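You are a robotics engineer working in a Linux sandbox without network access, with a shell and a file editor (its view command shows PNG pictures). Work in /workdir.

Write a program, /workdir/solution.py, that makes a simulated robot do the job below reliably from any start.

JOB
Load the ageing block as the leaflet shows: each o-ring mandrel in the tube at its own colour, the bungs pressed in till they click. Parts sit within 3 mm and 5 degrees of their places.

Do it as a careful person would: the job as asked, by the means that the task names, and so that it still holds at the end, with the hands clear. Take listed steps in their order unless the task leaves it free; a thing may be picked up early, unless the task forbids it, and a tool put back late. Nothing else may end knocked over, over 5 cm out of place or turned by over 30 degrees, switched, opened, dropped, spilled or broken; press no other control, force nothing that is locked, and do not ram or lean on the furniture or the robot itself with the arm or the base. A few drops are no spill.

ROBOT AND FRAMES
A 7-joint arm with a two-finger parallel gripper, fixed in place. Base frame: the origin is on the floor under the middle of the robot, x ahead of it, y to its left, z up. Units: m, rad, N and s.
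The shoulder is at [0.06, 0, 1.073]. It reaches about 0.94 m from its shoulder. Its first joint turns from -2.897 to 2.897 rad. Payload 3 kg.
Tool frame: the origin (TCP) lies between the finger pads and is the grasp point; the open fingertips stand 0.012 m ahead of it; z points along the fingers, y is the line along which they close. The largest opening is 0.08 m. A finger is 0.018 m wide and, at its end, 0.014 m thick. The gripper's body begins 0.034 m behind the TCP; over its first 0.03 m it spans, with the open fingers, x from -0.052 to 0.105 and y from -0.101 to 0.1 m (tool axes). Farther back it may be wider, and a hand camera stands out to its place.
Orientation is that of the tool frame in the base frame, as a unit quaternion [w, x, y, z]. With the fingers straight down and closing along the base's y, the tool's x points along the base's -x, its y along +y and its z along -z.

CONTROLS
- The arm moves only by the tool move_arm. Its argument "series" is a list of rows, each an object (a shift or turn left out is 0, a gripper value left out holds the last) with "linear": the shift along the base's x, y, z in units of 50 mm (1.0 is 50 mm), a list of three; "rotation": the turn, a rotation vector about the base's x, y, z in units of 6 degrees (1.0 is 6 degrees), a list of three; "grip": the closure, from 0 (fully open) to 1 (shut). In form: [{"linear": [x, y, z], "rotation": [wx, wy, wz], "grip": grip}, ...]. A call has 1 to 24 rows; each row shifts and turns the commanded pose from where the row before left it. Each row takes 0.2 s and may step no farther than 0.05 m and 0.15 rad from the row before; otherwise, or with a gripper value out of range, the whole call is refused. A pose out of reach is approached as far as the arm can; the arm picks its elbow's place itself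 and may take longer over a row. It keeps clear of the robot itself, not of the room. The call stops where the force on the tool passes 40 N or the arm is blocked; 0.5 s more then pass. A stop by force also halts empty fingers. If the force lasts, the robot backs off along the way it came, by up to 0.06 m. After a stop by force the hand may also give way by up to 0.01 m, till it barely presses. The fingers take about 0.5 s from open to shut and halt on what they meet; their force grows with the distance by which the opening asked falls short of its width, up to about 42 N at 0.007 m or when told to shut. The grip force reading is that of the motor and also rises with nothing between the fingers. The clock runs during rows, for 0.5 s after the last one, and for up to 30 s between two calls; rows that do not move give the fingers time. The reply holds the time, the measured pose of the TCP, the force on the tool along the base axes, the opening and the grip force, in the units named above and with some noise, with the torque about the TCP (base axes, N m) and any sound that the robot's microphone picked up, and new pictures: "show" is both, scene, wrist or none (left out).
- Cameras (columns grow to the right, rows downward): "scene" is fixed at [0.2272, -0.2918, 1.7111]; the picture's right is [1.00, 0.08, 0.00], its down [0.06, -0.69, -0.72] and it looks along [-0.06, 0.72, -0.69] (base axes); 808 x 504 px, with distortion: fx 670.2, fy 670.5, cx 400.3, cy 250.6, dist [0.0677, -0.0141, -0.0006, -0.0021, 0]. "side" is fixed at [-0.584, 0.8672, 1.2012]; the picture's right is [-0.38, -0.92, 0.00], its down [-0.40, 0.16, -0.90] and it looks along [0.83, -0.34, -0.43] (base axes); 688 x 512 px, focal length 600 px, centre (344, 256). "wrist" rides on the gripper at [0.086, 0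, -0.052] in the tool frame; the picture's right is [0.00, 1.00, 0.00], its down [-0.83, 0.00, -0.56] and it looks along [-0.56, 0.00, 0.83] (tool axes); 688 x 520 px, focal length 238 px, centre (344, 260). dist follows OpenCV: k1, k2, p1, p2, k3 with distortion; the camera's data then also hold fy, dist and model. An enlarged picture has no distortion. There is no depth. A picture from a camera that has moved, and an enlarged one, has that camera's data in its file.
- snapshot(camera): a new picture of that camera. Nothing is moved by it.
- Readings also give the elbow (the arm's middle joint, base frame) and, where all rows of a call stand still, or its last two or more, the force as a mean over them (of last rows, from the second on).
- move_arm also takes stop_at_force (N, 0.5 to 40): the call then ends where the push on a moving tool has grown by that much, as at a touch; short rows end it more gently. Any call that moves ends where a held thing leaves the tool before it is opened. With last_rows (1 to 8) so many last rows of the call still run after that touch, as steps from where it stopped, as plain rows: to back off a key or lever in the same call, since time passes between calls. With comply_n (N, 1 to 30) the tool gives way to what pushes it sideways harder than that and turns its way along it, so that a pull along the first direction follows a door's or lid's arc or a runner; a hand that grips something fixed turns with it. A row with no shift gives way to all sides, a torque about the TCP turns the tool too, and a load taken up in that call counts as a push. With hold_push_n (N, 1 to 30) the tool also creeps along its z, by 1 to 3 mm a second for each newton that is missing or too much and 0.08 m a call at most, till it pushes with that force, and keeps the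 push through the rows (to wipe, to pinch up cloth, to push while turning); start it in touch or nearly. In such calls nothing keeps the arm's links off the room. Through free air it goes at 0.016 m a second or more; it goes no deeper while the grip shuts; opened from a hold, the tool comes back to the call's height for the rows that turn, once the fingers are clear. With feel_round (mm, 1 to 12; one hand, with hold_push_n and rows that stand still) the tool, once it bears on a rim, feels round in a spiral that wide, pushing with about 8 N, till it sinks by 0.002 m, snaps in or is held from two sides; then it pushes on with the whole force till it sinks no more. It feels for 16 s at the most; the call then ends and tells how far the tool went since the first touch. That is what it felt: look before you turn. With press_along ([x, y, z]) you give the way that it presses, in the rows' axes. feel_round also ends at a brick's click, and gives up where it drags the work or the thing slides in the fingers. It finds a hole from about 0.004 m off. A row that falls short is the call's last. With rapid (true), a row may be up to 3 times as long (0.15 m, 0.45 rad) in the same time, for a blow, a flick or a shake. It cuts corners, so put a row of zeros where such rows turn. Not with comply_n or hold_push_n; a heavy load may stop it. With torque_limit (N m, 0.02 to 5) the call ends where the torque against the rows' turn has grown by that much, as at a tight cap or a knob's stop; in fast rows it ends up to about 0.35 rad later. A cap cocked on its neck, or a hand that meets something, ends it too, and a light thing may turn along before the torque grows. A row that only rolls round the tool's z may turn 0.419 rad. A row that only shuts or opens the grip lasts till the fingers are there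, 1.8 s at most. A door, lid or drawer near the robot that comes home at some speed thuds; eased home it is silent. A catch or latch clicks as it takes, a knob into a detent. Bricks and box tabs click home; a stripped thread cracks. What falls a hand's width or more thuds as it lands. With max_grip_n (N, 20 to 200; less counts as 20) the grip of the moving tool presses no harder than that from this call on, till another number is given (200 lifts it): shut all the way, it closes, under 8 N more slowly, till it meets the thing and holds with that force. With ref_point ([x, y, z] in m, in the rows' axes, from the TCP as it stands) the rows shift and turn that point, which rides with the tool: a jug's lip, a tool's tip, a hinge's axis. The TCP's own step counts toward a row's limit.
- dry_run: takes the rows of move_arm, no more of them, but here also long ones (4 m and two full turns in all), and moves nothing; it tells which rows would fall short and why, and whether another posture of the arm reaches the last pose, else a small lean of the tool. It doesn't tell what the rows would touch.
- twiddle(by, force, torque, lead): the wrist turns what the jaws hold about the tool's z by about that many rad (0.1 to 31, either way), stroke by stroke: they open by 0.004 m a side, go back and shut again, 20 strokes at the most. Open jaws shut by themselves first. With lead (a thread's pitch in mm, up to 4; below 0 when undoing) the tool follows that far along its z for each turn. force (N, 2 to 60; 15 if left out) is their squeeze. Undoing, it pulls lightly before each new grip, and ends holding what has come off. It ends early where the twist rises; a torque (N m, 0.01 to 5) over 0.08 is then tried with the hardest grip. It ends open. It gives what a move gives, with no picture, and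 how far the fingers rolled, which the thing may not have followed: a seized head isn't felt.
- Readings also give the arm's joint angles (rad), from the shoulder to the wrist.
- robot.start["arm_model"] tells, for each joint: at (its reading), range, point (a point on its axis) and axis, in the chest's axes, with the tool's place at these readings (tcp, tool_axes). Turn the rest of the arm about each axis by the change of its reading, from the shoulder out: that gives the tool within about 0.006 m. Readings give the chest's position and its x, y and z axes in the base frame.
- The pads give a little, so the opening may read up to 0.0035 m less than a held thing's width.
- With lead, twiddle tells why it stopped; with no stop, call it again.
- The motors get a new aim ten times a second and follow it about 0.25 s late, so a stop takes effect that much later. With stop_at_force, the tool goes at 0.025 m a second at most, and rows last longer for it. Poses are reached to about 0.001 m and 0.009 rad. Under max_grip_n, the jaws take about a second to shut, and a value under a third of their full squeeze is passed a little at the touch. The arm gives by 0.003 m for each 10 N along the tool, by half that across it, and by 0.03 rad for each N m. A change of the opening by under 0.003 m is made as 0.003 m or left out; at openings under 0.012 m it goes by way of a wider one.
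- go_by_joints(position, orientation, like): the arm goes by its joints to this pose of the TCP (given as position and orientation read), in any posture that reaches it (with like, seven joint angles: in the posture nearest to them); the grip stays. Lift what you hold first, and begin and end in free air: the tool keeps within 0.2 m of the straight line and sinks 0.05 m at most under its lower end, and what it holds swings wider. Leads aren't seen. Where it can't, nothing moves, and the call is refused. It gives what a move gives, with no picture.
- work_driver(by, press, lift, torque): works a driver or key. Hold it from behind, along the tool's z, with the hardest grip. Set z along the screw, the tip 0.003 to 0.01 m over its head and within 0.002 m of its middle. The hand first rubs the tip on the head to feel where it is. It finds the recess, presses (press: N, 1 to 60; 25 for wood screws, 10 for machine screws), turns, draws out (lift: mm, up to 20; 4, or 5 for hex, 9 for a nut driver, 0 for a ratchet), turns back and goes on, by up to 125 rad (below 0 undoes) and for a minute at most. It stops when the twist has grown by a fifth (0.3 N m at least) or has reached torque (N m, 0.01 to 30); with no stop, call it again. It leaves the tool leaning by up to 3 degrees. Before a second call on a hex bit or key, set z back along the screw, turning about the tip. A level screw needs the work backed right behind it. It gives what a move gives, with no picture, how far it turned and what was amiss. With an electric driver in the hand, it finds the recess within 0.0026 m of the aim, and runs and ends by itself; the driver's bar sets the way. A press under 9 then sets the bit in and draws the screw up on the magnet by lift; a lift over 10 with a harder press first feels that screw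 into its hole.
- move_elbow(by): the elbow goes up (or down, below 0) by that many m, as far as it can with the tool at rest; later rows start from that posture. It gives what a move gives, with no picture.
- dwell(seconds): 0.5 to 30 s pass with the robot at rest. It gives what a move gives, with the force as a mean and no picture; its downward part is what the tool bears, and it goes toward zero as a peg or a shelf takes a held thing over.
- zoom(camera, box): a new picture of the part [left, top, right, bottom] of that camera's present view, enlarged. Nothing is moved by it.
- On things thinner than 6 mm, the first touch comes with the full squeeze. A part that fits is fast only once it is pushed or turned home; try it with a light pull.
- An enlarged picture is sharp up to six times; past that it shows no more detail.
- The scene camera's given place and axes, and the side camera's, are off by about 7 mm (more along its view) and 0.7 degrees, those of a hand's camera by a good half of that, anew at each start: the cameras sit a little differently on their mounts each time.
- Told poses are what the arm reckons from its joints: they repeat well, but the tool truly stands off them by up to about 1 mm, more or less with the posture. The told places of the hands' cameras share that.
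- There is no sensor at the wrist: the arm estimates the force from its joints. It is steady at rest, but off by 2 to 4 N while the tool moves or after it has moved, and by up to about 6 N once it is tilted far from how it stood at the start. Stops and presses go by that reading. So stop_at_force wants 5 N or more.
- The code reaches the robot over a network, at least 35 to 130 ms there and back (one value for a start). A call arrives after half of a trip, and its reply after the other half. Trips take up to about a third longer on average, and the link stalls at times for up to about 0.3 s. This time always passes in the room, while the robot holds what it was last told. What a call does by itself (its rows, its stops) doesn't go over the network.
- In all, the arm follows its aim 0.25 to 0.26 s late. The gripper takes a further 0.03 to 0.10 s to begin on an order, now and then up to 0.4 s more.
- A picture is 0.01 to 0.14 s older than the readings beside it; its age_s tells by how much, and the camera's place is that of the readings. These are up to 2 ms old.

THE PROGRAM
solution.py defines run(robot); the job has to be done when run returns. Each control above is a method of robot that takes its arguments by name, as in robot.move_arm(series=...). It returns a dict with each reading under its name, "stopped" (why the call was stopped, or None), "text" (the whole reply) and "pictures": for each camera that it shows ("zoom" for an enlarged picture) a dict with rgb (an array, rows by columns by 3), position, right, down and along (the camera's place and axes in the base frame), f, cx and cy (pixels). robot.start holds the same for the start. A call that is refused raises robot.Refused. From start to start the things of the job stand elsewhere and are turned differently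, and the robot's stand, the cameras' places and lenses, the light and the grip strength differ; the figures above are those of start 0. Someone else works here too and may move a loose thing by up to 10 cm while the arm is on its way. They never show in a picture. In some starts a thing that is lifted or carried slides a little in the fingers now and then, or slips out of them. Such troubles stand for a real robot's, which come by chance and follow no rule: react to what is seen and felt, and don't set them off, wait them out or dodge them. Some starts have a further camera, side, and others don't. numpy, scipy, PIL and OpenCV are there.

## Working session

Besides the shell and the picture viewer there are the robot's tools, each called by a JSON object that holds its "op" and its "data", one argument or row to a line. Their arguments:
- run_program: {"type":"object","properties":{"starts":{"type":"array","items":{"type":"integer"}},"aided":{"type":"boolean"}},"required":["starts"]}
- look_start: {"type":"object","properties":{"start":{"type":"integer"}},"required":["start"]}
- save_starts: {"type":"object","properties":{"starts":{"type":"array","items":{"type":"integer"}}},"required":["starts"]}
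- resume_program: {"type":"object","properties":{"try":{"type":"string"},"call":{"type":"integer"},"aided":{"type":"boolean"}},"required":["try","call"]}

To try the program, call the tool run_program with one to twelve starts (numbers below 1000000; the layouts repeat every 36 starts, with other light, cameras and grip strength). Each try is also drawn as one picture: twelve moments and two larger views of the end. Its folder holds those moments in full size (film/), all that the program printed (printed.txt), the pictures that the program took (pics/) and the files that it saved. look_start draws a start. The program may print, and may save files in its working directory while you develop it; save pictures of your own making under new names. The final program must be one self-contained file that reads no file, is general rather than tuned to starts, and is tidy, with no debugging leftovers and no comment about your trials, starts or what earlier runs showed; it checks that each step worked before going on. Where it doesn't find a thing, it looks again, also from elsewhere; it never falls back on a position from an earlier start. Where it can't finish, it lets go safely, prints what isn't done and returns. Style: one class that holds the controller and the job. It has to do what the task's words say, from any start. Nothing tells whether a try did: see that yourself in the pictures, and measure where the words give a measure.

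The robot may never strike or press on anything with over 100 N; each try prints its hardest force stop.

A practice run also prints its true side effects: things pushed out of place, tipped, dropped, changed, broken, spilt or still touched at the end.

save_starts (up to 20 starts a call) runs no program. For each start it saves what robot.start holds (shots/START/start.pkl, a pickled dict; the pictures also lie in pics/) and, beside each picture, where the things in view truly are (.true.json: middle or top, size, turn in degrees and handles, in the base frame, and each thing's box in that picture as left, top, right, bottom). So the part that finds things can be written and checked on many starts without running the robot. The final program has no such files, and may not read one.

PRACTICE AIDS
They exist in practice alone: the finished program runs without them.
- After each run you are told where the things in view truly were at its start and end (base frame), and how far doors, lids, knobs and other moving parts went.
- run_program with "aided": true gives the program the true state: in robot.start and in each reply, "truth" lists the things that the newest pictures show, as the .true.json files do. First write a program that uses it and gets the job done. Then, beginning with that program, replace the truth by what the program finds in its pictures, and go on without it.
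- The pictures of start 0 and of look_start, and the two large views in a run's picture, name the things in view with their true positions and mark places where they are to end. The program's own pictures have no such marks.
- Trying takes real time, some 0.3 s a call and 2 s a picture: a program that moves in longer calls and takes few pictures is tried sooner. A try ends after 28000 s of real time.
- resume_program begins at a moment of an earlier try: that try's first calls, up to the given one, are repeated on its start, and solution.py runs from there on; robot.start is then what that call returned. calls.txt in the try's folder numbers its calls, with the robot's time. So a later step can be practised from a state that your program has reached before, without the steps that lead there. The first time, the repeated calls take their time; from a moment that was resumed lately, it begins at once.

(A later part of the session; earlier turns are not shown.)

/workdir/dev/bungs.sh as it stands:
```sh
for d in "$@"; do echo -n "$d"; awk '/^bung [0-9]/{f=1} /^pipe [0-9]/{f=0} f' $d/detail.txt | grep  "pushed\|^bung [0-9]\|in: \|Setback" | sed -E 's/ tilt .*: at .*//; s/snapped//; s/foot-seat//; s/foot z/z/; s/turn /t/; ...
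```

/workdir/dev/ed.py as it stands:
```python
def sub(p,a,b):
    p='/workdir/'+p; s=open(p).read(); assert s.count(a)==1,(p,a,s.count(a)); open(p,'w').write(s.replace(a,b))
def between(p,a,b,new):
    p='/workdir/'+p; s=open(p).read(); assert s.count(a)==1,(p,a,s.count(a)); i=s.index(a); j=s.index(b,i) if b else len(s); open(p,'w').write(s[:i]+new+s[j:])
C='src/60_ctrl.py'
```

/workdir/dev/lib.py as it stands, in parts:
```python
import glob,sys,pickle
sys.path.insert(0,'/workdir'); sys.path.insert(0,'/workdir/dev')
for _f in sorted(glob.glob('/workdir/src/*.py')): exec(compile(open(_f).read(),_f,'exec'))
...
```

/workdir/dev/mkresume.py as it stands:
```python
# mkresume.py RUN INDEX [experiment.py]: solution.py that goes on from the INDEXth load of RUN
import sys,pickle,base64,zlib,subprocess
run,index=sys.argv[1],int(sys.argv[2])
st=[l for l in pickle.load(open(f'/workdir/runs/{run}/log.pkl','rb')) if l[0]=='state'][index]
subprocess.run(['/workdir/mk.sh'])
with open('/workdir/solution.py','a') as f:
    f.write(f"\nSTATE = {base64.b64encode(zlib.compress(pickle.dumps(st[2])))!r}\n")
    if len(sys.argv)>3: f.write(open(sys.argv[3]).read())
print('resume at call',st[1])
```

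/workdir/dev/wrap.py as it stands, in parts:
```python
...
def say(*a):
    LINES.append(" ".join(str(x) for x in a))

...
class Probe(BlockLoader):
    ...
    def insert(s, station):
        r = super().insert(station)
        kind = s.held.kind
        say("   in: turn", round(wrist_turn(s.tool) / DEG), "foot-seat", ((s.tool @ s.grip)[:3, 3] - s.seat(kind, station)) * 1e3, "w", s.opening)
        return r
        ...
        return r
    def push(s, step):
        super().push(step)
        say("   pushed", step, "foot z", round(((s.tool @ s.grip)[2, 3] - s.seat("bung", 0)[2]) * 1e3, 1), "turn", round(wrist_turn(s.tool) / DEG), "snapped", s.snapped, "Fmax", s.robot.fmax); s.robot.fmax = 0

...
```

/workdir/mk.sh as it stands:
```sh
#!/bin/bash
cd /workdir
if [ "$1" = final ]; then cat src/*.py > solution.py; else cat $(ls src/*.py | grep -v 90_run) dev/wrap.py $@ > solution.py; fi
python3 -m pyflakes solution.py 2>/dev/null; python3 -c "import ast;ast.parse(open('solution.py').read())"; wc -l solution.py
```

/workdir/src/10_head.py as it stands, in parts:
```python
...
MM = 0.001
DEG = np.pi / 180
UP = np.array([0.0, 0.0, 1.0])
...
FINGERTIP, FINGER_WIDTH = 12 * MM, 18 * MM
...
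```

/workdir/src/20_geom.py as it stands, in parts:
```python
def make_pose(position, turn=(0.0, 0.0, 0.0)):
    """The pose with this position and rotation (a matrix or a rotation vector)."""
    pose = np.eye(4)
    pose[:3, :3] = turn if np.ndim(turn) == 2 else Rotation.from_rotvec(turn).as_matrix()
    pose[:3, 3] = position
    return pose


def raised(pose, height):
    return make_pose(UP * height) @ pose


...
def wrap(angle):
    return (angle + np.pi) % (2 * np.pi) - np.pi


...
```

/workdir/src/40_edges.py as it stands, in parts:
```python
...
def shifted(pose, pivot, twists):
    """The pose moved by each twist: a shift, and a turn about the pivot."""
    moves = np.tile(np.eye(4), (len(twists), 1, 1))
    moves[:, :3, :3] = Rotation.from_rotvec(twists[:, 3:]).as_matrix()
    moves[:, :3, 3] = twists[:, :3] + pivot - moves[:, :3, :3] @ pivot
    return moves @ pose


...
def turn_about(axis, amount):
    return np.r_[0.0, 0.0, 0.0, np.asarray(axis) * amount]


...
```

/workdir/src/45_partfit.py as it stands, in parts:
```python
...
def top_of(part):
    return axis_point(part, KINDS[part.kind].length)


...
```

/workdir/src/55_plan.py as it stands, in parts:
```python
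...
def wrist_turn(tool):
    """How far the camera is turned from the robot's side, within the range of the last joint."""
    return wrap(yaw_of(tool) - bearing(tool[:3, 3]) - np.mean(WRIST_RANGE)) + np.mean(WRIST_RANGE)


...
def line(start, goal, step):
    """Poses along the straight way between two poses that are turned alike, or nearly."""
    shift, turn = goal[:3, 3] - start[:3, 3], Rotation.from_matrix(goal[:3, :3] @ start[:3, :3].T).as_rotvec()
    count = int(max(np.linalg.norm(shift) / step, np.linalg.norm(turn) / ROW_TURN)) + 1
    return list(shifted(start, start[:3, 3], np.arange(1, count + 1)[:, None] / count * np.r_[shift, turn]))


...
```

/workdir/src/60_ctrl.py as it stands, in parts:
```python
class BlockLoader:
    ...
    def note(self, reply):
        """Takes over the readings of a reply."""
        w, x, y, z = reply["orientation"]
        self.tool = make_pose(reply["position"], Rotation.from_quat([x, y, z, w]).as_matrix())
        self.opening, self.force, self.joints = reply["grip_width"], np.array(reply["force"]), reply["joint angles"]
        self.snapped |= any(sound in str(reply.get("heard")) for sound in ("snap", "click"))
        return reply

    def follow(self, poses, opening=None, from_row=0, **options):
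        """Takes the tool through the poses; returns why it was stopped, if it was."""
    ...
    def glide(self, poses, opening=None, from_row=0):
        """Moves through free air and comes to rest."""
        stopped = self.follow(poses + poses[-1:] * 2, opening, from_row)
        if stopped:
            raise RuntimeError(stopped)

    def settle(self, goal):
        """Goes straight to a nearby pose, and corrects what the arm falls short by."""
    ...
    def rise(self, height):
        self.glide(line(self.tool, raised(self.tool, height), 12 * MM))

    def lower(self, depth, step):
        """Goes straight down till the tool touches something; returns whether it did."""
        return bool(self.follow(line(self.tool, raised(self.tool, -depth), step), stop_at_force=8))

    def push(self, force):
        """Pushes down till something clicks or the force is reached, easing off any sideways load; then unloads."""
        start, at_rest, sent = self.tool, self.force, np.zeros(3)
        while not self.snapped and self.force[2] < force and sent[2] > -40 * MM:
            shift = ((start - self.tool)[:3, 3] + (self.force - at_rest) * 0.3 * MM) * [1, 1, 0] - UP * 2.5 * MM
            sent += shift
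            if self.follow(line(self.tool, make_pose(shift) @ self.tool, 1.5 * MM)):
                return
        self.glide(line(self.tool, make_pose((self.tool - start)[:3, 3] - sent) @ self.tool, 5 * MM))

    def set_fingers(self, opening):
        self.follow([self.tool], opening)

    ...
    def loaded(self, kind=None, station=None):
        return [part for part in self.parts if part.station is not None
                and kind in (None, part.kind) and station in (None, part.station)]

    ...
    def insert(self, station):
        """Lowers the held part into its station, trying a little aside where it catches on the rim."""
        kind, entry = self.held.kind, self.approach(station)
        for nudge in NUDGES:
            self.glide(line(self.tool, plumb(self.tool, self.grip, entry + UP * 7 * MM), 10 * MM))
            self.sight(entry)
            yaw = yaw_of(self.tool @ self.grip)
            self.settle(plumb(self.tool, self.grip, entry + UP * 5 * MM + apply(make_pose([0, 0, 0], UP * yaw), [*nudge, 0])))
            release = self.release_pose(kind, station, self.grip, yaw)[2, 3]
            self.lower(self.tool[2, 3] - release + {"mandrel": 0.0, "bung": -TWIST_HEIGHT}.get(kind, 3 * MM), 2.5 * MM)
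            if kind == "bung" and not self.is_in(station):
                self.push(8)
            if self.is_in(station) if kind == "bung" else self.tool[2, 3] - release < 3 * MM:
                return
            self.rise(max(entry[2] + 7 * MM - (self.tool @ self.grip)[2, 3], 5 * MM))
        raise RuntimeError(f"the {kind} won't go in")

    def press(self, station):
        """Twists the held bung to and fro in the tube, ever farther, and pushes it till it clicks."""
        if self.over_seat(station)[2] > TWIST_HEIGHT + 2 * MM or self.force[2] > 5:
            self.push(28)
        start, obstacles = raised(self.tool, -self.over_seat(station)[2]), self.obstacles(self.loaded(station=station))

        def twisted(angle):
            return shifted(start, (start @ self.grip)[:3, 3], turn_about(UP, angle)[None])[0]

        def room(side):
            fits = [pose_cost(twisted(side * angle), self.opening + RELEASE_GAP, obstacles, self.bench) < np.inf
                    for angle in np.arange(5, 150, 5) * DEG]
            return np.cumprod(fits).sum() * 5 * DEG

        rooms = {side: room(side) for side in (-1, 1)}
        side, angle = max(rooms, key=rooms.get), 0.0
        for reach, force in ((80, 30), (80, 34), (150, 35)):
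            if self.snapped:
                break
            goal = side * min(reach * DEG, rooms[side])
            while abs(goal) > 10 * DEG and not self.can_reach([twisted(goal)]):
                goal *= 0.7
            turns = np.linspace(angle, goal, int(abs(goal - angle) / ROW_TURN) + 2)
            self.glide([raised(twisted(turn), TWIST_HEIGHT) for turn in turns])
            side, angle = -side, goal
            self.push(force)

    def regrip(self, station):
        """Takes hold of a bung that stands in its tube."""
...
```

{"op": "resume_program", "data": {
  "try": "021_start46",
  "call": 280,
  "aided": true
}}

```text
start 46: the program ran to its end; ended at 410 s after 18 calls; force stops 0; side effects: none; picture: runs/025_start46/film.png
truly, at the start (base frame, m): ageing block middle [0.166, 0.63, 0.757], turned -25.0 degrees; ageing tube middle [-0.205, 0.72, 0.772], turned -78.0 degrees; ageing tube middle [-0.184, 0.616, 0.772], turned 54.0 degrees; ageing tube middle [0.009, 0.726, 0.772], turned 153.0 degrees; ageing tube middle [-0.043, 0.673, 0.776], turned 42.0 degrees; o-ring mandrel middle [0.331, 0.413, 0.762], turned 10.0 degrees; o-ring mandrel middle [0.202, 0.377, 0.762], turned -81.0 degrees; o-ring mandrel middle [0.321, 0.35, 0.762], turned 21.0 degrees; o-ring mandrel middle [0.308, 0.294, 0.762], turned 56.0 degrees; vent pipe middle [0.256, 0.494, 0.766], turned 22.0 degrees; vent pipe middle [0.273, 0.452, 0.766], turned 22.0 degrees; vent pipe middle [0.298, 0.512, 0.766], turned 22.0 degrees; vent pipe middle [0.316, 0.469, 0.766], turned 22.0 degrees; bored bung middle [0.001, 0.593, 0.742], turned -78.0 degrees; bored bung middle [0.027, 0.477, 0.742], turned -10.0 degrees; bored bung middle [0.085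, 0.525, 0.742], turned 178.0 degrees
truly, at the end (base frame, m): ageing block middle [0.166, 0.63, 0.757], turned -25.0 degrees; ageing tube middle [0.248, 0.601, 0.787], turned -78.0 degrees; ageing tube middle [0.143, 0.65, 0.787], turned 54.0 degrees; ageing tube middle [0.195, 0.625, 0.787], turned 173.0 degrees; ageing tube middle [0.092, 0.674, 0.787], turned -104.0 degrees; o-ring mandrel middle [0.092, 0.674, 0.781], turned -92.0 degrees; o-ring mandrel middle [0.142, 0.65, 0.781], turned -46.0 degrees; o-ring mandrel middle [0.196, 0.626, 0.781], turned 52.0 degrees; o-ring mandrel middle [0.248, 0.6, 0.781], turned 75.0 degrees; vent pipe middle [0.256, 0.494, 0.766], turned 22.0 degrees; vent pipe middle [0.273, 0.452, 0.766], turned 22.0 degrees; vent pipe middle [0.298, 0.512, 0.766], turned 22.0 degrees; vent pipe middle [0.316, 0.469, 0.766], turned 22.0 degrees; bored bung middle [0.001, 0.593, 0.742], turned -78.0 degrees; bored bung middle [0.027, 0.477, 0.742], turned -10.0 degrees; bored bung middle [0.092, 0.674, 0.835], turned 76.0 degrees

loaded 9 clicked 0 calls 16 real 43
```

```bash
cd /workdir && cat runs/025_start46/detail.txt
```

```text
[ 91.4 674.4 860.5] [-0.3  0.9  0.9] False
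[ 91.  674.4 860.4] [0.8 0.2 4.8] False
[ 91.2 674.1 860.3] [0.9 0.  6.3] False
[ 91.9 674.4 859.9] [ 1.9 -2.4  9.9] False
[ 91.8 674.3 859.8] [ 2.  -1.9 13. ] False
[ 91.8 674.5 859.7] [ 2.  -3.5 17. ] False
[ 92.  674.8 859.5] [ 2.2 -4.6 19.6] False
[ 92.2 675.1 859.2] [ 2.3 -5.3 22.5] False
[ 92.2 675.1 859. ] [ 2.  -4.8 24.9] False
[ 92.2 675.3 858.9] [ 1.8 -6.3 29.6] False
[ 92.2 675.3 858.7] [ 1.8 -7.3 33. ] False
[ 92.3 675.5 858.4] [ 1.7 -8.9 36.7] False
```

```bash
cd /workdir && cat > /tmp/x.py <<'EOF'

def EXPERIMENT(job):
    part = job.loaded('bung', 0)[0]
    job.set_fingers(0.0)
    top = top_of(part)
    goal = make_pose(top + UP * (FINGERTIP + 5 * MM), job.tool[:3, :3])
    job.settle(goal)
    job.lower(10 * MM, 2.5 * MM)
    def tell(r): say(job.tool[:3, 3] * 1e3, job.force, np.array(r["moment"]) * 1e3, "tilt", job.tool[:2, 2] / DEG, job.snapped, r["stopped"])
    for n in (10, 15, 20, 25, 30, 30):
        r = job.note(job.robot.move_arm(series=[{}] * 8, hold_push_n=n, comply_n=1)); tell(r)
        if job.snapped: break
    say(r["text"][:600])
    job.rise(0.06)
EOF
python3 dev/mkresume.py 021_start46 9 /tmp/x.py
```

```text
1958 solution.py
resume at call 280
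```

{"op": "resume_program", "data": {
  "try": "021_start46",
  "call": 280
}}

```text
start 46: the program ran to its end; ended at 408 s after 11 calls; force stops 0; side effects: none; picture: runs/026_start46/film.png
truly, at the start (base frame, m): ageing block middle [0.166, 0.63, 0.757], turned -25.0 degrees; ageing tube middle [-0.205, 0.72, 0.772], turned -78.0 degrees; ageing tube middle [-0.184, 0.616, 0.772], turned 54.0 degrees; ageing tube middle [0.009, 0.726, 0.772], turned 153.0 degrees; ageing tube middle [-0.043, 0.673, 0.776], turned 42.0 degrees; o-ring mandrel middle [0.331, 0.413, 0.762], turned 10.0 degrees; o-ring mandrel middle [0.202, 0.377, 0.762], turned -81.0 degrees; o-ring mandrel middle [0.321, 0.35, 0.762], turned 21.0 degrees; o-ring mandrel middle [0.308, 0.294, 0.762], turned 56.0 degrees; vent pipe middle [0.256, 0.494, 0.766], turned 22.0 degrees; vent pipe middle [0.273, 0.452, 0.766], turned 22.0 degrees; vent pipe middle [0.298, 0.512, 0.766], turned 22.0 degrees; vent pipe middle [0.316, 0.469, 0.766], turned 22.0 degrees; bored bung middle [0.001, 0.593, 0.742], turned -78.0 degrees; bored bung middle [0.027, 0.477, 0.742], turned -10.0 degrees; bored bung middle [0.085, 0.525, 0.742], turned 178.0 degrees
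truly, at the end (base frame, m): ageing block middle [0.166, 0.63, 0.757], turned -25.0 degrees; ageing tube middle [0.248, 0.601, 0.787], turned -78.0 degrees; ageing tube middle [0.143, 0.65, 0.787], turned 54.0 degrees; ageing tube middle [0.195, 0.625, 0.787], turned 173.0 degrees; ageing tube middle [0.092, 0.673, 0.787], turned -104.0 degrees; o-ring mandrel middle [0.092, 0.674, 0.781], turned -92.0 degrees; o-ring mandrel middle [0.142, 0.65, 0.781], turned -46.0 degrees; o-ring mandrel middle [0.196, 0.626, 0.781], turned 52.0 degrees; o-ring mandrel middle [0.248, 0.6, 0.781], turned 75.0 degrees; vent pipe middle [0.256, 0.494, 0.766], turned 22.0 degrees; vent pipe middle [0.273, 0.452, 0.766], turned 22.0 degrees; vent pipe middle [0.298, 0.512, 0.766], turned 22.0 degrees; vent pipe middle [0.316, 0.469, 0.766], turned 22.0 degrees; bored bung middle [0.001, 0.593, 0.742], turned -78.0 degrees; bored bung middle [0.027, 0.477, 0.742], turned -10.0 degrees; bored bung middle [0.092, 0.673, 0.83], turned 76.0 degrees

loaded 9 clicked 0 calls 9 real 31
```

```bash
cd /workdir && cat runs/026_start46/detail.txt
```

```text
[ 92.  674.3 859.9] [ 0.3 -0.7  9.8] [ 110.  -20. -120.] tilt [-0.4  1.9] False None
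[ 92.  674.6 859.2] [ 0.3  0.  14.6] [ 60. -10. -30.] tilt [-0.2  1.5] False None
[ 92.2 674.7 858.5] [ 0.5  0.  19.3] [120.  10. -50.] tilt [-0.2  1.5] False None
   heard snap call 8
[ 91.8 675.2 854. ] [-0.8  0.4 24.7] [ -80. -140. -110.] tilt [0.3 0.2] True None
t: 406.3
position: [0.0918, 0.6752, 0.854]
orientation: [0.002, 0.096, 0.995, 0.002]
force: [-0.8, 0.4, 24.7]
mean force: [-0.15, -0.15, 22.56]
moment: [-0.08, -0.14, -0.11]
grip_width: 0.0
finger_force: 20.3
joint angles: [1.97, 0.735, -0.517, 1.682, 0.454, 0.843, 1.449]
elbow: [-0.0061, 0.26, 1.259]
joints allow a turn about the tool's z of: [0.698, -5.76]
chest position: [-0.0002, -0.0005, 1.073]
chest axes: [[1.0, 0.0, 0.0001], [0.0, 1.0, 0.0006], [-0.0001, -0.0006, 1.0]]
heard: snap
stops so far: 1, the hardest at 41 N
```

```bash
cd /workdir && cat > /tmp/x.py <<'EOF'

def EXPERIMENT(job):
    job.regrip(0)
    def tell(r): say(job.tool[:3, 3] * 1e3, job.force, np.array(r["moment"]) * 1e3, "tilt", job.tool[:2, 2] / DEG, "turn", wrist_turn(job.tool) / DEG, job.snapped, r["stopped"], r["t"])
    for n in (15, 0, 15, 30, 30, 30):
        k = dict(hold_push_n=n, comply_n=1, press_along=[0, 0, -1]) if n else {}
        r = job.note(job.robot.move_arm(series=[{}] * 5, **k)); tell(r)
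        if job.snapped: break
    tell(job.note(job.robot.move_arm(series=[{}] * 3)))
    tell(job.note(job.robot.move_arm(series=[{}] * 6, hold_push_n=6, comply_n=1, press_along=[0, 0, -1])))
    tell(job.note(job.robot.move_arm(series=[{}] * 3)))
    tell(job.note(job.robot.move_arm(series=[{"grip": 0.45}])))
    tell(job.note(job.robot.move_arm(series=[{}] * 3)))
    job.held = None
    job.rise(0.06)
EOF
python3 dev/mkresume.py 021_start46 9 /tmp/x.py
```

```text
1958 solution.py
resume at call 280
```

{"op": "resume_program", "data": {
  "try": "021_start46",
  "call": 280
}}

```text
start 46: the program ran to its end; ended at 421 s after 23 calls; force stops 0; side effects: none; picture: runs/027_start46/film.png
truly, at the start (base frame, m): ageing block middle [0.166, 0.63, 0.757], turned -25.0 degrees; ageing tube middle [-0.205, 0.72, 0.772], turned -78.0 degrees; ageing tube middle [-0.184, 0.616, 0.772], turned 54.0 degrees; ageing tube middle [0.009, 0.726, 0.772], turned 153.0 degrees; ageing tube middle [-0.043, 0.673, 0.776], turned 42.0 degrees; o-ring mandrel middle [0.331, 0.413, 0.762], turned 10.0 degrees; o-ring mandrel middle [0.202, 0.377, 0.762], turned -81.0 degrees; o-ring mandrel middle [0.321, 0.35, 0.762], turned 21.0 degrees; o-ring mandrel middle [0.308, 0.294, 0.762], turned 56.0 degrees; vent pipe middle [0.256, 0.494, 0.766], turned 22.0 degrees; vent pipe middle [0.273, 0.452, 0.766], turned 22.0 degrees; vent pipe middle [0.298, 0.512, 0.766], turned 22.0 degrees; vent pipe middle [0.316, 0.469, 0.766], turned 22.0 degrees; bored bung middle [0.001, 0.593, 0.742], turned -78.0 degrees; bored bung middle [0.027, 0.477, 0.742], turned -10.0 degrees; bored bung middle [0.085, 0.525, 0.742], turned 178.0 degrees
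truly, at the end (base frame, m): ageing block middle [0.166, 0.63, 0.757], turned -25.0 degrees; ageing tube middle [0.248, 0.601, 0.787], turned -78.0 degrees; ageing tube middle [0.143, 0.65, 0.787], turned 54.0 degrees; ageing tube middle [0.195, 0.625, 0.787], turned 173.0 degrees; ageing tube middle [0.092, 0.673, 0.787], turned -92.0 degrees; o-ring mandrel middle [0.092, 0.674, 0.781], turned -81.0 degrees; o-ring mandrel middle [0.142, 0.65, 0.781], turned -46.0 degrees; o-ring mandrel middle [0.196, 0.626, 0.781], turned 52.0 degrees; o-ring mandrel middle [0.248, 0.6, 0.781], turned 75.0 degrees; vent pipe middle [0.256, 0.494, 0.766], turned 22.0 degrees; vent pipe middle [0.273, 0.452, 0.766], turned 22.0 degrees; vent pipe middle [0.298, 0.512, 0.766], turned 22.0 degrees; vent pipe middle [0.316, 0.469, 0.766], turned 22.0 degrees; bored bung middle [0.001, 0.593, 0.742], turned -78.0 degrees; bored bung middle [0.027, 0.477, 0.742], turned -10.0 degrees; bored bung middle [0.092, 0.673, 0.83], turned 88.0 degrees

loaded 8 clicked 0 calls 21 real 36
```

```bash
cd /workdir && cat runs/027_start46/detail.txt
```

```text
   bung#4 0.67 dfoot [0.2 0.7 0. ] dtop [0.2 0.7 0. ]
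   bung#10 0.50 dfoot [0.  0.2 0. ] dtop [0.  0.2 0. ]
[ 91.3 675.9 844.2] [ 1.2  0.4 14.7] [ -60. -160. -170.] tilt [0.1 0.2] turn 22.85493229214669 False None 407.8
[ 91.3 675.9 844. ] [ 1.1  0.5 14.8] [ -50. -160. -130.] tilt [0.1 0.2] turn 23.01447077001149 False None 409.3
[ 91.3 676.2 843.8] [ 1.1  0.7 14.9] [ -30. -150. -130.] tilt [0.1 0.2] turn 22.853757663247254 False None 410.9
   heard snap call 15
[ 91.1 676.3 835.2] [ 1.4  0.  19.1] [100.  50. -80.] tilt [-0.   0.6] turn 22.995357349189728 True None 412.4
[ 91.1 676.3 835.2] [ 1.4  0.1 19. ] [ 70.  50. -90.] tilt [0.  0.7] turn 22.994754354807256 True None 413.6
[ 91.3 674.  835.3] [1.9 2.9 3.8] [ 140.   10. -230.] tilt [-0.2  1.1] turn 23.273822431953633 True None 415.4
[ 91.2 674.1 835.3] [1.8 2.6 4.1] [ 100.   10. -190.] tilt [-0.2  1. ] turn 23.330655139601745 True None 416.5
[ 91.  674.1 835.2] [0.4 1.1 0.2] [  40.  -60. -150.] tilt [-0.2  1. ] turn 23.313692052674767 True None 417.7
[ 91.1 674.2 835.3] [0.5 1.1 0.3] [  70.  -50. -160.] tilt [-0.2  1. ] turn 23.321782410979626 True None 418.9
```

```bash
cd /workdir && cat > /tmp/x.py <<'EOF'

def EXPERIMENT(job):
    job.regrip(0)
    def tell(r): say(job.tool[:3, 3] * 1e3, job.force, np.array(r["moment"]) * 1e3, "tilt", job.tool[:2, 2] / DEG, "turn", round(wrist_turn(job.tool) / DEG, 1), job.snapped, r["stopped"], r["t"])
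    for side, comply, row in ((1, 2, {}), (-1, 3, {}), (1, 1, {"linear": [0, 0, -0.002]}), (-1, 2, {"linear": [0, 0, -0.002]}), (1, 1, {})):
        start = job.tool
        job.glide([shifted(start, (start @ job.grip)[:3, 3], turn_about(UP, a * side * DEG)[None])[0] for a in range(6, 61, 6)])
        say("comply", comply, row); tell(job.note(job.robot.move_arm(series=[{}] * 1)))
        for n in (12, 12, 5):
            tell(job.note(job.robot.move_arm(series=[row] * 6, hold_push_n=n, comply_n=comply, press_along=[0, 0, -1])))
    job.held = None; job.set_fingers(0.045)
    job.rise(0.06)
EOF
python3 dev/mkresume.py 021_start46 9 /tmp/x.py
```

```text
1958 solution.py
resume at call 280
```

{"op": "resume_program", "data": {
  "try": "021_start46",
  "call": 280
}}

```text
start 46: the program ran to its end; ended at 452 s after 38 calls; force stops 0; side effects: none; picture: runs/028_start46/film.png
truly, at the start (base frame, m): ageing block middle [0.166, 0.63, 0.757], turned -25.0 degrees; ageing tube middle [-0.205, 0.72, 0.772], turned -78.0 degrees; ageing tube middle [-0.184, 0.616, 0.772], turned 54.0 degrees; ageing tube middle [0.009, 0.726, 0.772], turned 153.0 degrees; ageing tube middle [-0.043, 0.673, 0.776], turned 42.0 degrees; o-ring mandrel middle [0.331, 0.413, 0.762], turned 10.0 degrees; o-ring mandrel middle [0.202, 0.377, 0.762], turned -81.0 degrees; o-ring mandrel middle [0.321, 0.35, 0.762], turned 21.0 degrees; o-ring mandrel middle [0.308, 0.294, 0.762], turned 56.0 degrees; vent pipe middle [0.256, 0.494, 0.766], turned 22.0 degrees; vent pipe middle [0.273, 0.452, 0.766], turned 22.0 degrees; vent pipe middle [0.298, 0.512, 0.766], turned 22.0 degrees; vent pipe middle [0.316, 0.469, 0.766], turned 22.0 degrees; bored bung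 middle [0.001, 0.593, 0.742], turned -78.0 degrees; bored bung middle [0.027, 0.477, 0.742], turned -10.0 degrees; bored bung middle [0.085, 0.525, 0.742], turned 178.0 degrees
truly, at the end (base frame, m): ageing block middle [0.166, 0.63, 0.757], turned -25.0 degrees; ageing tube middle [0.248, 0.601, 0.787], turned -78.0 degrees; ageing tube middle [0.143, 0.65, 0.787], turned 54.0 degrees; ageing tube middle [0.195, 0.625, 0.787], turned 173.0 degrees; ageing tube middle [0.092, 0.674, 0.787], turned -41.0 degrees; o-ring mandrel middle [0.092, 0.674, 0.781], turned -29.0 degrees; o-ring mandrel middle [0.142, 0.65, 0.781], turned -46.0 degrees; o-ring mandrel middle [0.196, 0.626, 0.781], turned 52.0 degrees; o-ring mandrel middle [0.248, 0.6, 0.781], turned 75.0 degrees; vent pipe middle [0.256, 0.494, 0.766], turned 22.0 degrees; vent pipe middle [0.273, 0.452, 0.766], turned 22.0 degrees; vent pipe middle [0.298, 0.512, 0.766], turned 22.0 degrees; vent pipe middle [0.316, 0.469, 0.766], turned 22.0 degrees; bored bung middle [0.001, 0.593, 0.742], turned -78.0 degrees; bored bung middle [0.027, 0.477, 0.742], turned -10.0 degrees; bored bung middle [0.092, 0.674, 0.835], turned 139.0 degrees

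loaded 8 clicked 0 calls 36 real 121
```

```bash
cd /workdir && cat runs/028_start46/detail.txt
```

```text
   bung#4 0.67 dfoot [0.2 0.7 0. ] dtop [0.2 0.7 0. ]
   bung#8 0.49 dfoot [-0.1  0.2 -0. ] dtop [-0.1  0.2 -0. ]
comply 2 {}
[ 90.7 674.  846.4] [ 0.3 -0.5  3.3] [-70. -90.  80.] tilt [-0.  -0.2] turn 82.7 False None 407.1
[ 90.7 675.1 845.1] [-0.1 -0.4 12.7] [-140. -210. -150.] tilt [-0.1 -0.1] turn 82.3 False None 408.9
[ 90.8 675.2 845. ] [-0.1 -1.1 13.4] [-150. -230. -170.] tilt [-0.1 -0.1] turn 82.2 False None 410.6
[ 90.7 674.6 844.9] [-0.2  0.7  4.7] [  30. -190. -120.] tilt [-0.1 -0.3] turn 82.2 False None 412.4
comply 3 {}
[ 90.8 674.4 845. ] [0.7 1.9 3.5] [ 150.  -50. -160.] tilt [-0.3 -0.1] turn 22.3 False None 416.1
[ 90.7 675.1 844.5] [ 0.9  0.5 11.6] [  50.  -50. -100.] tilt [-0.3  0.1] turn 22.3 False None 417.8
[ 91.  675.1 844.5] [ 0.9  0.4 12.3] [-80. -60. -60.] tilt [-0.3  0.1] turn 22.3 False None 419.6
[ 90.9 675.  844.6] [1.1 1.2 5.6] [-50. -80. -60.] tilt [-0.3 -0.1] turn 22.3 False None 421.3
comply 1 {'linear': [0, 0, -0.002]}
[ 90.6 674.  844.7] [0.1 0.3 5.3] [   0. -110. -300.] tilt [-0.  -0.1] turn 82.4 False None 425.1
[ 90.7 674.4 844.5] [ 0.2  0.7 10.9] [ 130. -110. -190.] tilt [0.  0.2] turn 82.4 False None 426.8
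[ 91.1 674.7 844.5] [-1.  -0.4 13.6] [ -30. -160. -240.] tilt [0.  0.2] turn 82.4 False None 428.6
[ 91.1 674.  844.6] [-0.5  1.6  5.5] [   0. -130. -190.] tilt [-0.1  0. ] turn 82.4 False None 430.3
comply 2 {'linear': [0, 0, -0.002]}
[ 91.2 674.5 844.6] [0.5 0.6 5. ] [ 170. -270. -130.] tilt [-0.3  0. ] turn 22.4 False None 434.0
[ 91.2 674.6 844.5] [ 0.1 -0.3 11.5] [ 100. -330. -130.] tilt [-0.3  0.2] turn 22.4 False None 435.8
[ 91.2 674.8 844.2] [-0.2 -0.1 10.9] [ 100. -390.  -50.] tilt [-0.3  0.2] turn 22.4 False None 437.5
[ 91.2 674.4 844.2] [-0.3  0.1  6.3] [ 120. -200.   60.] tilt [-0.3 -0.1] turn 22.4 False None 439.3
comply 1 {}
[ 90.8 673.9 843.9] [0.4 0.5 6.2] [-180. -250.   20.] tilt [-0.1  0.1] turn 82.7 False None 443.0
[ 91.1 674.5 843.7] [-0.7  0.9 10.5] [  60. -130.   90.] tilt [-0.2  0.4] turn 82.8 False None 444.8
[ 90.8 674.7 843.6] [ 0.2  0.2 12.3] [  30. -160.  -80.] tilt [0.2 0.1] turn 82.3 False None 446.5
[ 90.7 674.2 843.7] [-0.3  0.8  5.5] [ -20.    0. -160.] tilt [ 0.2 -0.1] turn 82.3 False None 448.3
```

```bash
cd /workdir && python3 - <<'EOF'
import sys; sys.path.insert(0,'/workdir/dev')
from ed import *
between(C,'    def push(self, force):','    def set_fingers','''    def lean_on(self, force):
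        """Pushes straight down with a force for a moment, giving way to what pushes sideways."""
        self.follow([self.tool] * 6, hold_push_n=force, comply_n=2, press_along=[0, 0, -1])

    def push(self, forces, further=0.0):
        """Pushes with one force after the other, and then some way further, till something clicks; then eases off."""
        for force in forces:
            if not self.snapped:
                self.lean_on(force)
        if further and not self.snapped:
            self.follow(line(self.tool, raised(self.tool, -further), 1 * MM) + [raised(self.tool, -further)] * 2)
        self.lean_on(5)
        self.rise(2.5 * MM)

''')
sub(C,'self.push(8)','self.push([8])')
sub(C,'self.push(28)','self.push([18, 28])')
sub(C,'''        for reach, force in ((80, 30), (80, 34), (150, 35)):''','''        for reach, further in ((80, 0.0), (80, 2 * MM), (150, 3.5 * MM)):''')
sub(C,'''            self.push(force)''','''            self.push([18, 30, 30], further)''')
sub('dev/wrap.py','''    def push(s, step):
        super().push(step)
        say("   pushed", step,''','''    def push(s, *a):
        super().push(*a)
        say("   pushed", max(a[0]),''')
EOF
./mk.sh
```

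```text
1962 solution.py
```

{"op": "run_program", "data": {
  "starts": [46,53,74,76,77,78],
  "aided": true
}}

```text
start 46: the program ran to its end; ended at 594 s after 441 calls; force stops 0; side effects: none; picture: runs/029_start46/film.png
truly, at the start (base frame, m): ageing block middle [0.166, 0.63, 0.757], turned -25.0 degrees; ageing tube middle [-0.205, 0.72, 0.772], turned -78.0 degrees; ageing tube middle [-0.184, 0.616, 0.772], turned 54.0 degrees; ageing tube middle [0.009, 0.726, 0.772], turned 153.0 degrees; ageing tube middle [-0.043, 0.673, 0.776], turned 42.0 degrees; o-ring mandrel middle [0.331, 0.413, 0.762], turned 10.0 degrees; o-ring mandrel middle [0.202, 0.377, 0.762], turned -81.0 degrees; o-ring mandrel middle [0.321, 0.35, 0.762], turned 21.0 degrees; o-ring mandrel middle [0.308, 0.294, 0.762], turned 56.0 degrees; vent pipe middle [0.256, 0.494, 0.766], turned 22.0 degrees; vent pipe middle [0.273, 0.452, 0.766], turned 22.0 degrees; vent pipe middle [0.298, 0.512, 0.766], turned 22.0 degrees; vent pipe middle [0.316, 0.469, 0.766], turned 22.0 degrees; bored bung middle [0.001, 0.593, 0.742], turned -78.0 degrees; bored bung middle [0.027, 0.477, 0.742], turned -10.0 degrees; bored bung middle [0.085, 0.525, 0.742], turned 178.0 degrees
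truly, at the end (base frame, m): ageing block middle [0.166, 0.63, 0.757], turned -25.0 degrees; ageing tube middle [0.247, 0.602, 0.787], turned -58.0 degrees; ageing tube middle [0.144, 0.651, 0.787], turned -146.0 degrees; ageing tube middle [0.196, 0.626, 0.787], turned 177.0 degrees; ageing tube middle [0.093, 0.675, 0.787], turned 28.0 degrees; o-ring mandrel middle [0.092, 0.674, 0.781], turned 57.0 degrees; o-ring mandrel middle [0.144, 0.652, 0.781], turned 108.0 degrees; o-ring mandrel middle [0.195, 0.625, 0.781], turned 52.0 degrees; o-ring mandrel middle [0.248, 0.603, 0.781], turned 79.0 degrees; vent pipe middle [0.196, 0.626, 0.856], turned 25.0 degrees; vent pipe middle [0.247, 0.602, 0.856], turned 30.0 degrees; vent pipe middle [0.298, 0.511, 0.766], turned 22.0 degrees; vent pipe middle [0.093, 0.675, 0.856], turned 38.0 degrees; bored bung middle [0.247, 0.602, 0.83], turned 32.0 degrees; bored bung middle [0.196, 0.626, 0.83], turned -3.0 degrees; bored bung middle [0.093, 0.675, 0.83], turned 118.0 degrees
[285] Setback: the bung isn't seen in its place.
[293] Setback: the bung isn't where it was.
[300] Setback: the bung isn't where it was.
[307] Setback: the bung isn't where it was.
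[314] Setback: the bung isn't where it was.
[321] Setback: the bung isn't where it was.
[328] Setback: the bung isn't where it was.
[441] Not done: the black station, from its bung on.
loaded 15 clicked 3 calls 441 real 805

start 53: the program ran to its end; ended at 523 s after 392 calls; force stops 0; side effects: none; picture: runs/029_start53/film.png
truly, at the start (base frame, m): ageing block middle [0.592, -0.168, 0.757], turned -133.0 degrees; ageing tube middle [0.781, 0.165, 0.772], turned 26.0 degrees; ageing tube middle [0.598, 0.145, 0.772], turned -73.0 degrees; ageing tube middle [0.814, 0.052, 0.772], turned 5.0 degrees; ageing tube middle [0.767, -0.023, 0.772], turned 121.0 degrees; o-ring mandrel middle [0.447, -0.236, 0.762], turned -38.0 degrees; o-ring mandrel middle [0.213, -0.227, 0.762], turned -146.0 degrees; o-ring mandrel middle [0.438, -0.29, 0.762], turned -174.0 degrees; o-ring mandrel middle [0.272, -0.212, 0.762], turned 1.0 degrees; vent pipe middle [0.418, -0.124, 0.766], turned -36.0 degrees; vent pipe middle [0.391, -0.161, 0.766], turned -36.0 degrees; vent pipe middle [0.455, -0.151, 0.766], turned -36.0 degrees; vent pipe middle [0.428, -0.188, 0.766], turned -36.0 degrees; bored bung middle [0.526, 0.058, 0.742], turned 68.0 degrees; bored bung middle [0.72, -0.068, 0.742], turned 68.0 degrees; bored bung middle [0.519, -0.089, 0.742], turned -104.0 degrees
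truly, at the end (base frame, m): ageing block middle [0.592, -0.168, 0.757], turned -133.0 degrees; ageing tube middle [0.617, -0.154, 0.787], turned -10.0 degrees; ageing tube middle [0.579, -0.195, 0.787], turned -78.0 degrees; ageing tube middle [0.54, -0.237, 0.787], turned -4.0 degrees; ageing tube middle [0.657, -0.112, 0.787], turned 136.0 degrees; o-ring mandrel middle [0.656, -0.112, 0.781], turned -10.0 degrees; o-ring mandrel middle [0.617, -0.154, 0.781], turned -114.0 degrees; o-ring mandrel middle [0.578, -0.196, 0.781], turned -149.0 degrees; o-ring mandrel middle [0.541, -0.238, 0.781], turned -17.0 degrees; vent pipe middle [0.656, -0.112, 0.856], turned -69.0 degrees; vent pipe middle [0.617, -0.154, 0.856], turned -39.0 degrees; vent pipe middle [0.579, -0.195, 0.856], turned -71.0 degrees; vent pipe middle [0.54, -0.237, 0.856], turned -33.0 degrees; bored bung middle [0.657, -0.112, 0.83], turned 136.0 degrees; bored bung middle [0.54, -0.237, 0.83], turned -4.0 degrees; bored bung middle [0.617, -0.154, 0.83], turned -10.0 degrees

loaded 16 clicked 4 calls 392 real 676

start 74: the program ran to its end; ended at 639 s after 459 calls; force stops 0; side effects: none; picture: runs/029_start74/film.png
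truly, at the start (base frame, m): ageing block middle [0.452, 0.632, 0.757], turned -48.0 degrees; ageing tube middle [0.22, 0.646, 0.772], turned -65.0 degrees; ageing tube middle [0.182, 0.717, 0.772], turned -175.0 degrees; ageing tube middle [0.137, 0.667, 0.772], turned 31.0 degrees; ageing tube middle [0.309, 0.807, 0.776], turned 34.0 degrees; o-ring mandrel middle [0.593, 0.532, 0.762], turned 133.0 degrees; o-ring mandrel middle [0.419, 0.342, 0.762], turned -15.0 degrees; o-ring mandrel middle [0.548, 0.396, 0.762], turned 102.0 degrees; o-ring mandrel middle [0.47, 0.416, 0.762], turned 92.0 degrees; vent pipe middle [0.385, 0.489, 0.766], turned 24.0 degrees; vent pipe middle [0.404, 0.447, 0.766], turned 24.0 degrees; vent pipe middle [0.427, 0.507, 0.766], turned 24.0 degrees; vent pipe middle [0.446, 0.465, 0.766], turned 24.0 degrees; bored bung middle [0.363, 0.568, 0.742], turned -100.0 degrees; bored bung middle [0.322, 0.645, 0.742], turned 21.0 degrees; bored bung middle [0.335, 0.512, 0.742], turned -38.0 degrees
truly, at the end (base frame, m): ageing block middle [0.452, 0.632, 0.757], turned -48.0 degrees; ageing tube middle [0.478, 0.617, 0.787], turned -155.0 degrees; ageing tube middle [0.401, 0.701, 0.787], turned 114.0 degrees; ageing tube middle [0.439, 0.659, 0.787], turned -13.0 degrees; ageing tube middle [0.516, 0.575, 0.787], turned 74.0 degrees; o-ring mandrel middle [0.402, 0.701, 0.781], turned 156.0 degrees; o-ring mandrel middle [0.438, 0.659, 0.781], turned 14.0 degrees; o-ring mandrel middle [0.478, 0.617, 0.781], turned 108.0 degrees; o-ring mandrel middle [0.517, 0.575, 0.781], turned 124.0 degrees; vent pipe middle [0.401, 0.701, 0.856], turned 5.0 degrees; vent pipe middle [0.439, 0.659, 0.856], turned 26.0 degrees; vent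 pipe middle [0.478, 0.617, 0.856], turned 5.0 degrees; vent pipe middle [0.516, 0.575, 0.856], turned 24.0 degrees; bored bung middle [0.516, 0.575, 0.83], turned -16.0 degrees; bored bung middle [0.439, 0.659, 0.83], turned -13.0 degrees; bored bung middle [0.478, 0.617, 0.83], turned 25.0 degrees
[160] Setback: the mandrel slipped out of the fingers.
loaded 16 clicked 4 calls 459 real 795

start 76: the program ran to its end; ended at 563 s after 411 calls; force stops 0; side effects: none; picture: runs/029_start76/film.png
truly, at the start (base frame, m): ageing block middle [0.249, -0.575, 0.757], turned 0.0 degrees; ageing tube middle [0.531, -0.332, 0.772], turned -25.0 degrees; ageing tube middle [0.319, -0.465, 0.772], turned -39.0 degrees; ageing tube middle [0.606, -0.483, 0.772], turned -20.0 degrees; ageing tube middle [0.411, -0.478, 0.776], turned -103.0 degrees; o-ring mandrel middle [-0.058, -0.575, 0.762], turned -33.0 degrees; o-ring mandrel middle [0.053, -0.493, 0.762], turned 78.0 degrees; o-ring mandrel middle [-0.012, -0.447, 0.762], turned -63.0 degrees; o-ring mandrel middle [-0.073, -0.434, 0.762], turned -100.0 degrees; vent pipe middle [0.183, -0.447, 0.766], turned -80.0 degrees; vent pipe middle [0.137, -0.455, 0.766], turned -80.0 degrees; vent pipe middle [0.191, -0.492, 0.766], turned -80.0 degrees; vent pipe middle [0.146, -0.5, 0.766], turned -80.0 degrees; bored bung middle [0.342, -0.358, 0.742], turned -41.0 degrees; bored bung middle [0.258, -0.369, 0.742], turned -123.0 degrees; bored bung middle [0.067, -0.312, 0.742], turned 62.0 degrees
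truly, at the end (base frame, m): ageing block middle [0.249, -0.575, 0.757], turned 0.0 degrees; ageing tube middle [0.334, -0.566, 0.787], turned -27.0 degrees; ageing tube middle [0.164, -0.566, 0.787], turned -72.0 degrees; ageing tube middle [0.221, -0.566, 0.787], turned -106.0 degrees; ageing tube middle [0.278, -0.566, 0.787], turned -106.0 degrees; o-ring mandrel middle [0.164, -0.567, 0.781], turned -17.0 degrees; o-ring mandrel middle [0.22, -0.566, 0.781], turned 108.0 degrees; o-ring mandrel middle [0.279, -0.566, 0.781], turned -84.0 degrees; o-ring mandrel middle [0.335, -0.565, 0.781], turned -124.0 degrees; vent pipe middle [0.164, -0.565, 0.856], turned -124.0 degrees; vent pipe middle [0.221, -0.566, 0.856], turned -79.0 degrees; vent pipe middle [0.278, -0.565, 0.856], turned -49.0 degrees; vent pipe middle [0.335, -0.565, 0.856], turned -139.0 degrees; bored bung middle [0.221, -0.566, 0.83], turned -106.0 degrees; bored bung middle [0.278, -0.566, 0.83], turned -106.0 degrees; bored bung middle [0.164, -0.566, 0.83], turned 108.0 degrees

loaded 16 clicked 4 calls 411 real 739

start 77: the program ran to its end; ended at 716 s after 489 calls; force stops 0; side effects: none; picture: runs/029_start77/film.png
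truly, at the start (base frame, m): ageing block middle [0.338, 0.579, 0.757], turned -43.0 degrees; ageing tube middle [-0.056, 0.808, 0.772], turned -104.0 degrees; ageing tube middle [0.085, 0.761, 0.776], turned 51.0 degrees; ageing tube middle [0.076, 0.851, 0.776], turned 51.0 degrees; ageing tube middle [0.215, 0.731, 0.772], turned -74.0 degrees; o-ring mandrel middle [0.349, 0.392, 0.762], turned -27.0 degrees; o-ring mandrel middle [0.213, 0.422, 0.762], turned 16.0 degrees; o-ring mandrel middle [0.486, 0.352, 0.762], turned 41.0 degrees; o-ring mandrel middle [0.289, 0.34, 0.762], turned 65.0 degrees; vent pipe middle [0.444, 0.472, 0.766], turned 36.0 degrees; vent pipe middle [0.471, 0.434, 0.766], turned 36.0 degrees; vent pipe middle [0.482, 0.499, 0.766], turned 36.0 degrees; vent pipe middle [0.509, 0.461, 0.766], turned 36.0 degrees; bored bung middle [0.058, 0.5, 0.742], turned -121.0 degrees; bored bung middle [0.151, 0.602, 0.742], turned -62.0 degrees; bored bung middle [0.107, 0.441, 0.742], turned -6.0 degrees
truly, at the end (base frame, m): ageing block middle [0.338, 0.579, 0.757], turned -43.0 degrees; ageing tube middle [0.322, 0.605, 0.787], turned -94.0 degrees; ageing tube middle [0.281, 0.643, 0.787], turned 47.0 degrees; ageing tube middle [0.365, 0.566, 0.787], turned 82.0 degrees; ageing tube middle [0.406, 0.527, 0.787], turned -103.0 degrees; o-ring mandrel middle [0.281, 0.644, 0.781], turned 13.0 degrees; o-ring mandrel middle [0.323, 0.605, 0.781], turned 5.0 degrees; o-ring mandrel middle [0.365, 0.565, 0.781], turned 64.0 degrees; o-ring mandrel middle [0.406, 0.526, 0.781], turned -65.0 degrees; vent pipe middle [0.406, 0.527, 0.856], turned 95.0 degrees; vent pipe middle [0.28, 0.643, 0.856], turned 15.0 degrees; vent pipe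 middle [0.364, 0.566, 0.856], turned 75.0 degrees; vent pipe middle [0.322, 0.604, 0.856], turned 7.0 degrees; bored bung middle [0.281, 0.643, 0.83], turned -43.0 degrees; bored bung middle [0.406, 0.527, 0.83], turned -103.0 degrees; bored bung middle [0.322, 0.605, 0.83], turned 86.0 degrees
[46] Setback: the tube slipped out of the fingers.
loaded 16 clicked 4 calls 489 real 912

start 78: the program ran to its end; ended at 539 s after 396 calls; force stops 0; side effects: none; picture: runs/029_start78/film.png
truly, at the start (base frame, m): ageing block middle [0.581, 0.424, 0.757], turned 148.0 degrees; ageing tube middle [0.264, 0.487, 0.772], turned -85.0 degrees; ageing tube middle [0.215, 0.43, 0.772], turned 13.0 degrees; ageing tube middle [0.285, 0.711, 0.772], turned 167.0 degrees; ageing tube middle [0.373, 0.648, 0.776], turned 63.0 degrees; o-ring mandrel middle [0.696, 0.248, 0.762], turned 74.0 degrees; o-ring mandrel middle [0.65, 0.207, 0.762], turned 106.0 degrees; o-ring mandrel middle [0.646, 0.104, 0.762], turned 54.0 degrees; o-ring mandrel middle [0.631, 0.013, 0.762], turned -101.0 degrees; vent pipe middle [0.51, 0.19, 0.766], turned 61.0 degrees; vent pipe middle [0.55, 0.167, 0.766], turned 61.0 degrees; vent pipe middle [0.533, 0.23, 0.766], turned 61.0 degrees; vent pipe middle [0.573, 0.207, 0.766], turned 61.0 degrees; bored bung middle [0.318, 0.382, 0.742], turned -28.0 degrees; bored bung middle [0.436, 0.54, 0.742], turned -175.0 degrees; bored bung middle [0.427, 0.351, 0.742], turned -144.0 degrees
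truly, at the end (base frame, m): ageing block middle [0.581, 0.424, 0.757], turned 148.0 degrees; ageing tube middle [0.551, 0.431, 0.787], turned -113.0 degrees; ageing tube middle [0.648, 0.371, 0.787], turned 4.0 degrees; ageing tube middle [0.6, 0.401, 0.787], turned -172.0 degrees; ageing tube middle [0.503, 0.462, 0.787], turned -46.0 degrees; o-ring mandrel middle [0.649, 0.371, 0.781], turned 126.0 degrees; o-ring mandrel middle [0.601, 0.401, 0.781], turned -142.0 degrees; o-ring mandrel middle [0.552, 0.432, 0.781], turned 131.0 degrees; o-ring mandrel middle [0.503, 0.463, 0.781], turned -83.0 degrees; vent pipe middle [0.552, 0.432, 0.856], turned 95.0 degrees; vent pipe middle [0.648, 0.371, 0.856], turned 86.0 degrees; vent pipe middle [0.503, 0.462, 0.856], turned 81.0 degrees; vent pipe middle [0.6, 0.402, 0.856], turned 95.0 degrees; bored bung middle [0.6, 0.401, 0.83], turned 8.0 degrees; bored bung middle [0.503, 0.462, 0.83], turned -136.0 degrees; bored bung middle [0.648, 0.371, 0.83], turned -86.0 degrees

loaded 16 clicked 4 calls 396 real 692
```

```bash
cd /workdir && bash dev/bungs.sh runs/029_*
```

```text
runs/029_start46
bung 0; in: t-57 [0.4 0.9 9.1] w324; p28 z -1.2 t-57 SNAP F26.8;
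bung 1; p8 z 10.4 t28 - F8.0; in: t28 [ 0.6 -0.9 9.8] w32; p28 z 3.9 t28 - F25.4; p30 z 3.6 t108 - F30.2; p30 z 9.3 t-52 - F35.4; p30 z 3.6 t173 - F36.3;!! Setback: the bung isn't seen in its place.;!! Setback: the bung isn't where it was.;!! Setback: the bung isn't where it was.;!! Setback: the bung isn't where it was.;!! Setback: the bung isn't where it was.;!! Setback: the bung isn't where it was.;!! Setback: the 
bung 2; in: t32 [0.5 0.4 9.9] w316; p28 z -1.2 t33 SNAP F24.2;
bung 3; in: t37 [0.6 0.3 6.5] w3; p30 z -0.0 t118 SNAP F29.3;

runs/029_start53
bung 0; in: t1 [ 0.4 -0.4 6.3] w31; p30 z -0.8 t80 SNAP F29.0;
bung 1; in: t16 [-0.7 -1. 6.1] w318; p30 z -2.1 t96 SNAP F28.8;
bung 2; in: t21 [ 0.2 -0. 5.8] w309; p30 z -1.1 t100 SNAP F28.1;
bung 3; in: t26 [ 0.4 -0.5 9.3] w322; p28 z 0.3 t26 SNAP F27.6;

runs/029_start74
bung 0; in: t16 [ 0.5 -0.2 6. ] w308; p30 z 0.2 t-63 SNAP F29.3;
bung 1; in: t30 [0.1 1.4 9.3] w301; p28 z 4.9 t30 - F27.0; p30 z 0.2 t-50 SNAP F29.7;
bung 2; in: t34 [0.4 0.5 9.1] w308; p28 z -1.2 t34 SNAP F22.8;
bung 3; in: t39 [0.2 0.1 5.9] w321; p30 z -0.7 t118 SNAP F29.0;

runs/029_start76
bung 0; in: t30 [ 1.9 -2.3 9.9] w299; p28 z 0.0 t30 SNAP F22.9;
bung 1; p8 z 10.3 t-56 - F5.6; p8 z 9.4 t-56 - F5.9; in: t-56 [-0.7 -0.7 9.4] w31; p28 z -0.1 t-56 SNAP F27.3;
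bung 2; in: t19 [ 1.3 -1.3 8.7] w316; p28 z -0.8 t19 SNAP F27.3;
bung 3; in: t24 [ 0.7 -0.7 5.7] w299; p30 z -0.3 t104 SNAP F27.6;

runs/029_start77
bung 0; in: t9 [-0.3 -0.3 5.8] w312; p30 z -1.9 t89 SNAP F24.5;
bung 1; in: t23 [-0.9 -0.5 5.4] w321; p30 z -0.7 t102 SNAP F29.8;
bung 2; in: t29 [1.6 0.6 5.7] w317; p30 z -2.0 t108 SNAP F28.6;
bung 3; in: t33 [0.1 0.7 6.1] w312; p30 z 3.7 t113 - F29.6; p30 z -1.2 t-47 SNAP F26.5;

runs/029_start78
bung 0; in: t-12 [ 0.5 -0.6 6.2] w32; p30 z -1.6 t68 SNAP F27.6;
bung 1; in: t-27 [ 0.8 -0.4 5.5] w32; p30 z -1.7 t53 SNAP F29.7;
bung 2; in: t-31 [ 0.7 -0.3 5.1] w299; p30 z 0.5 t48 SNAP F29.9;
bung 3; in: t54 [-0.1 0.9 5.8] w313; p30 z -1.8 t-26 SNAP F21.6;
```

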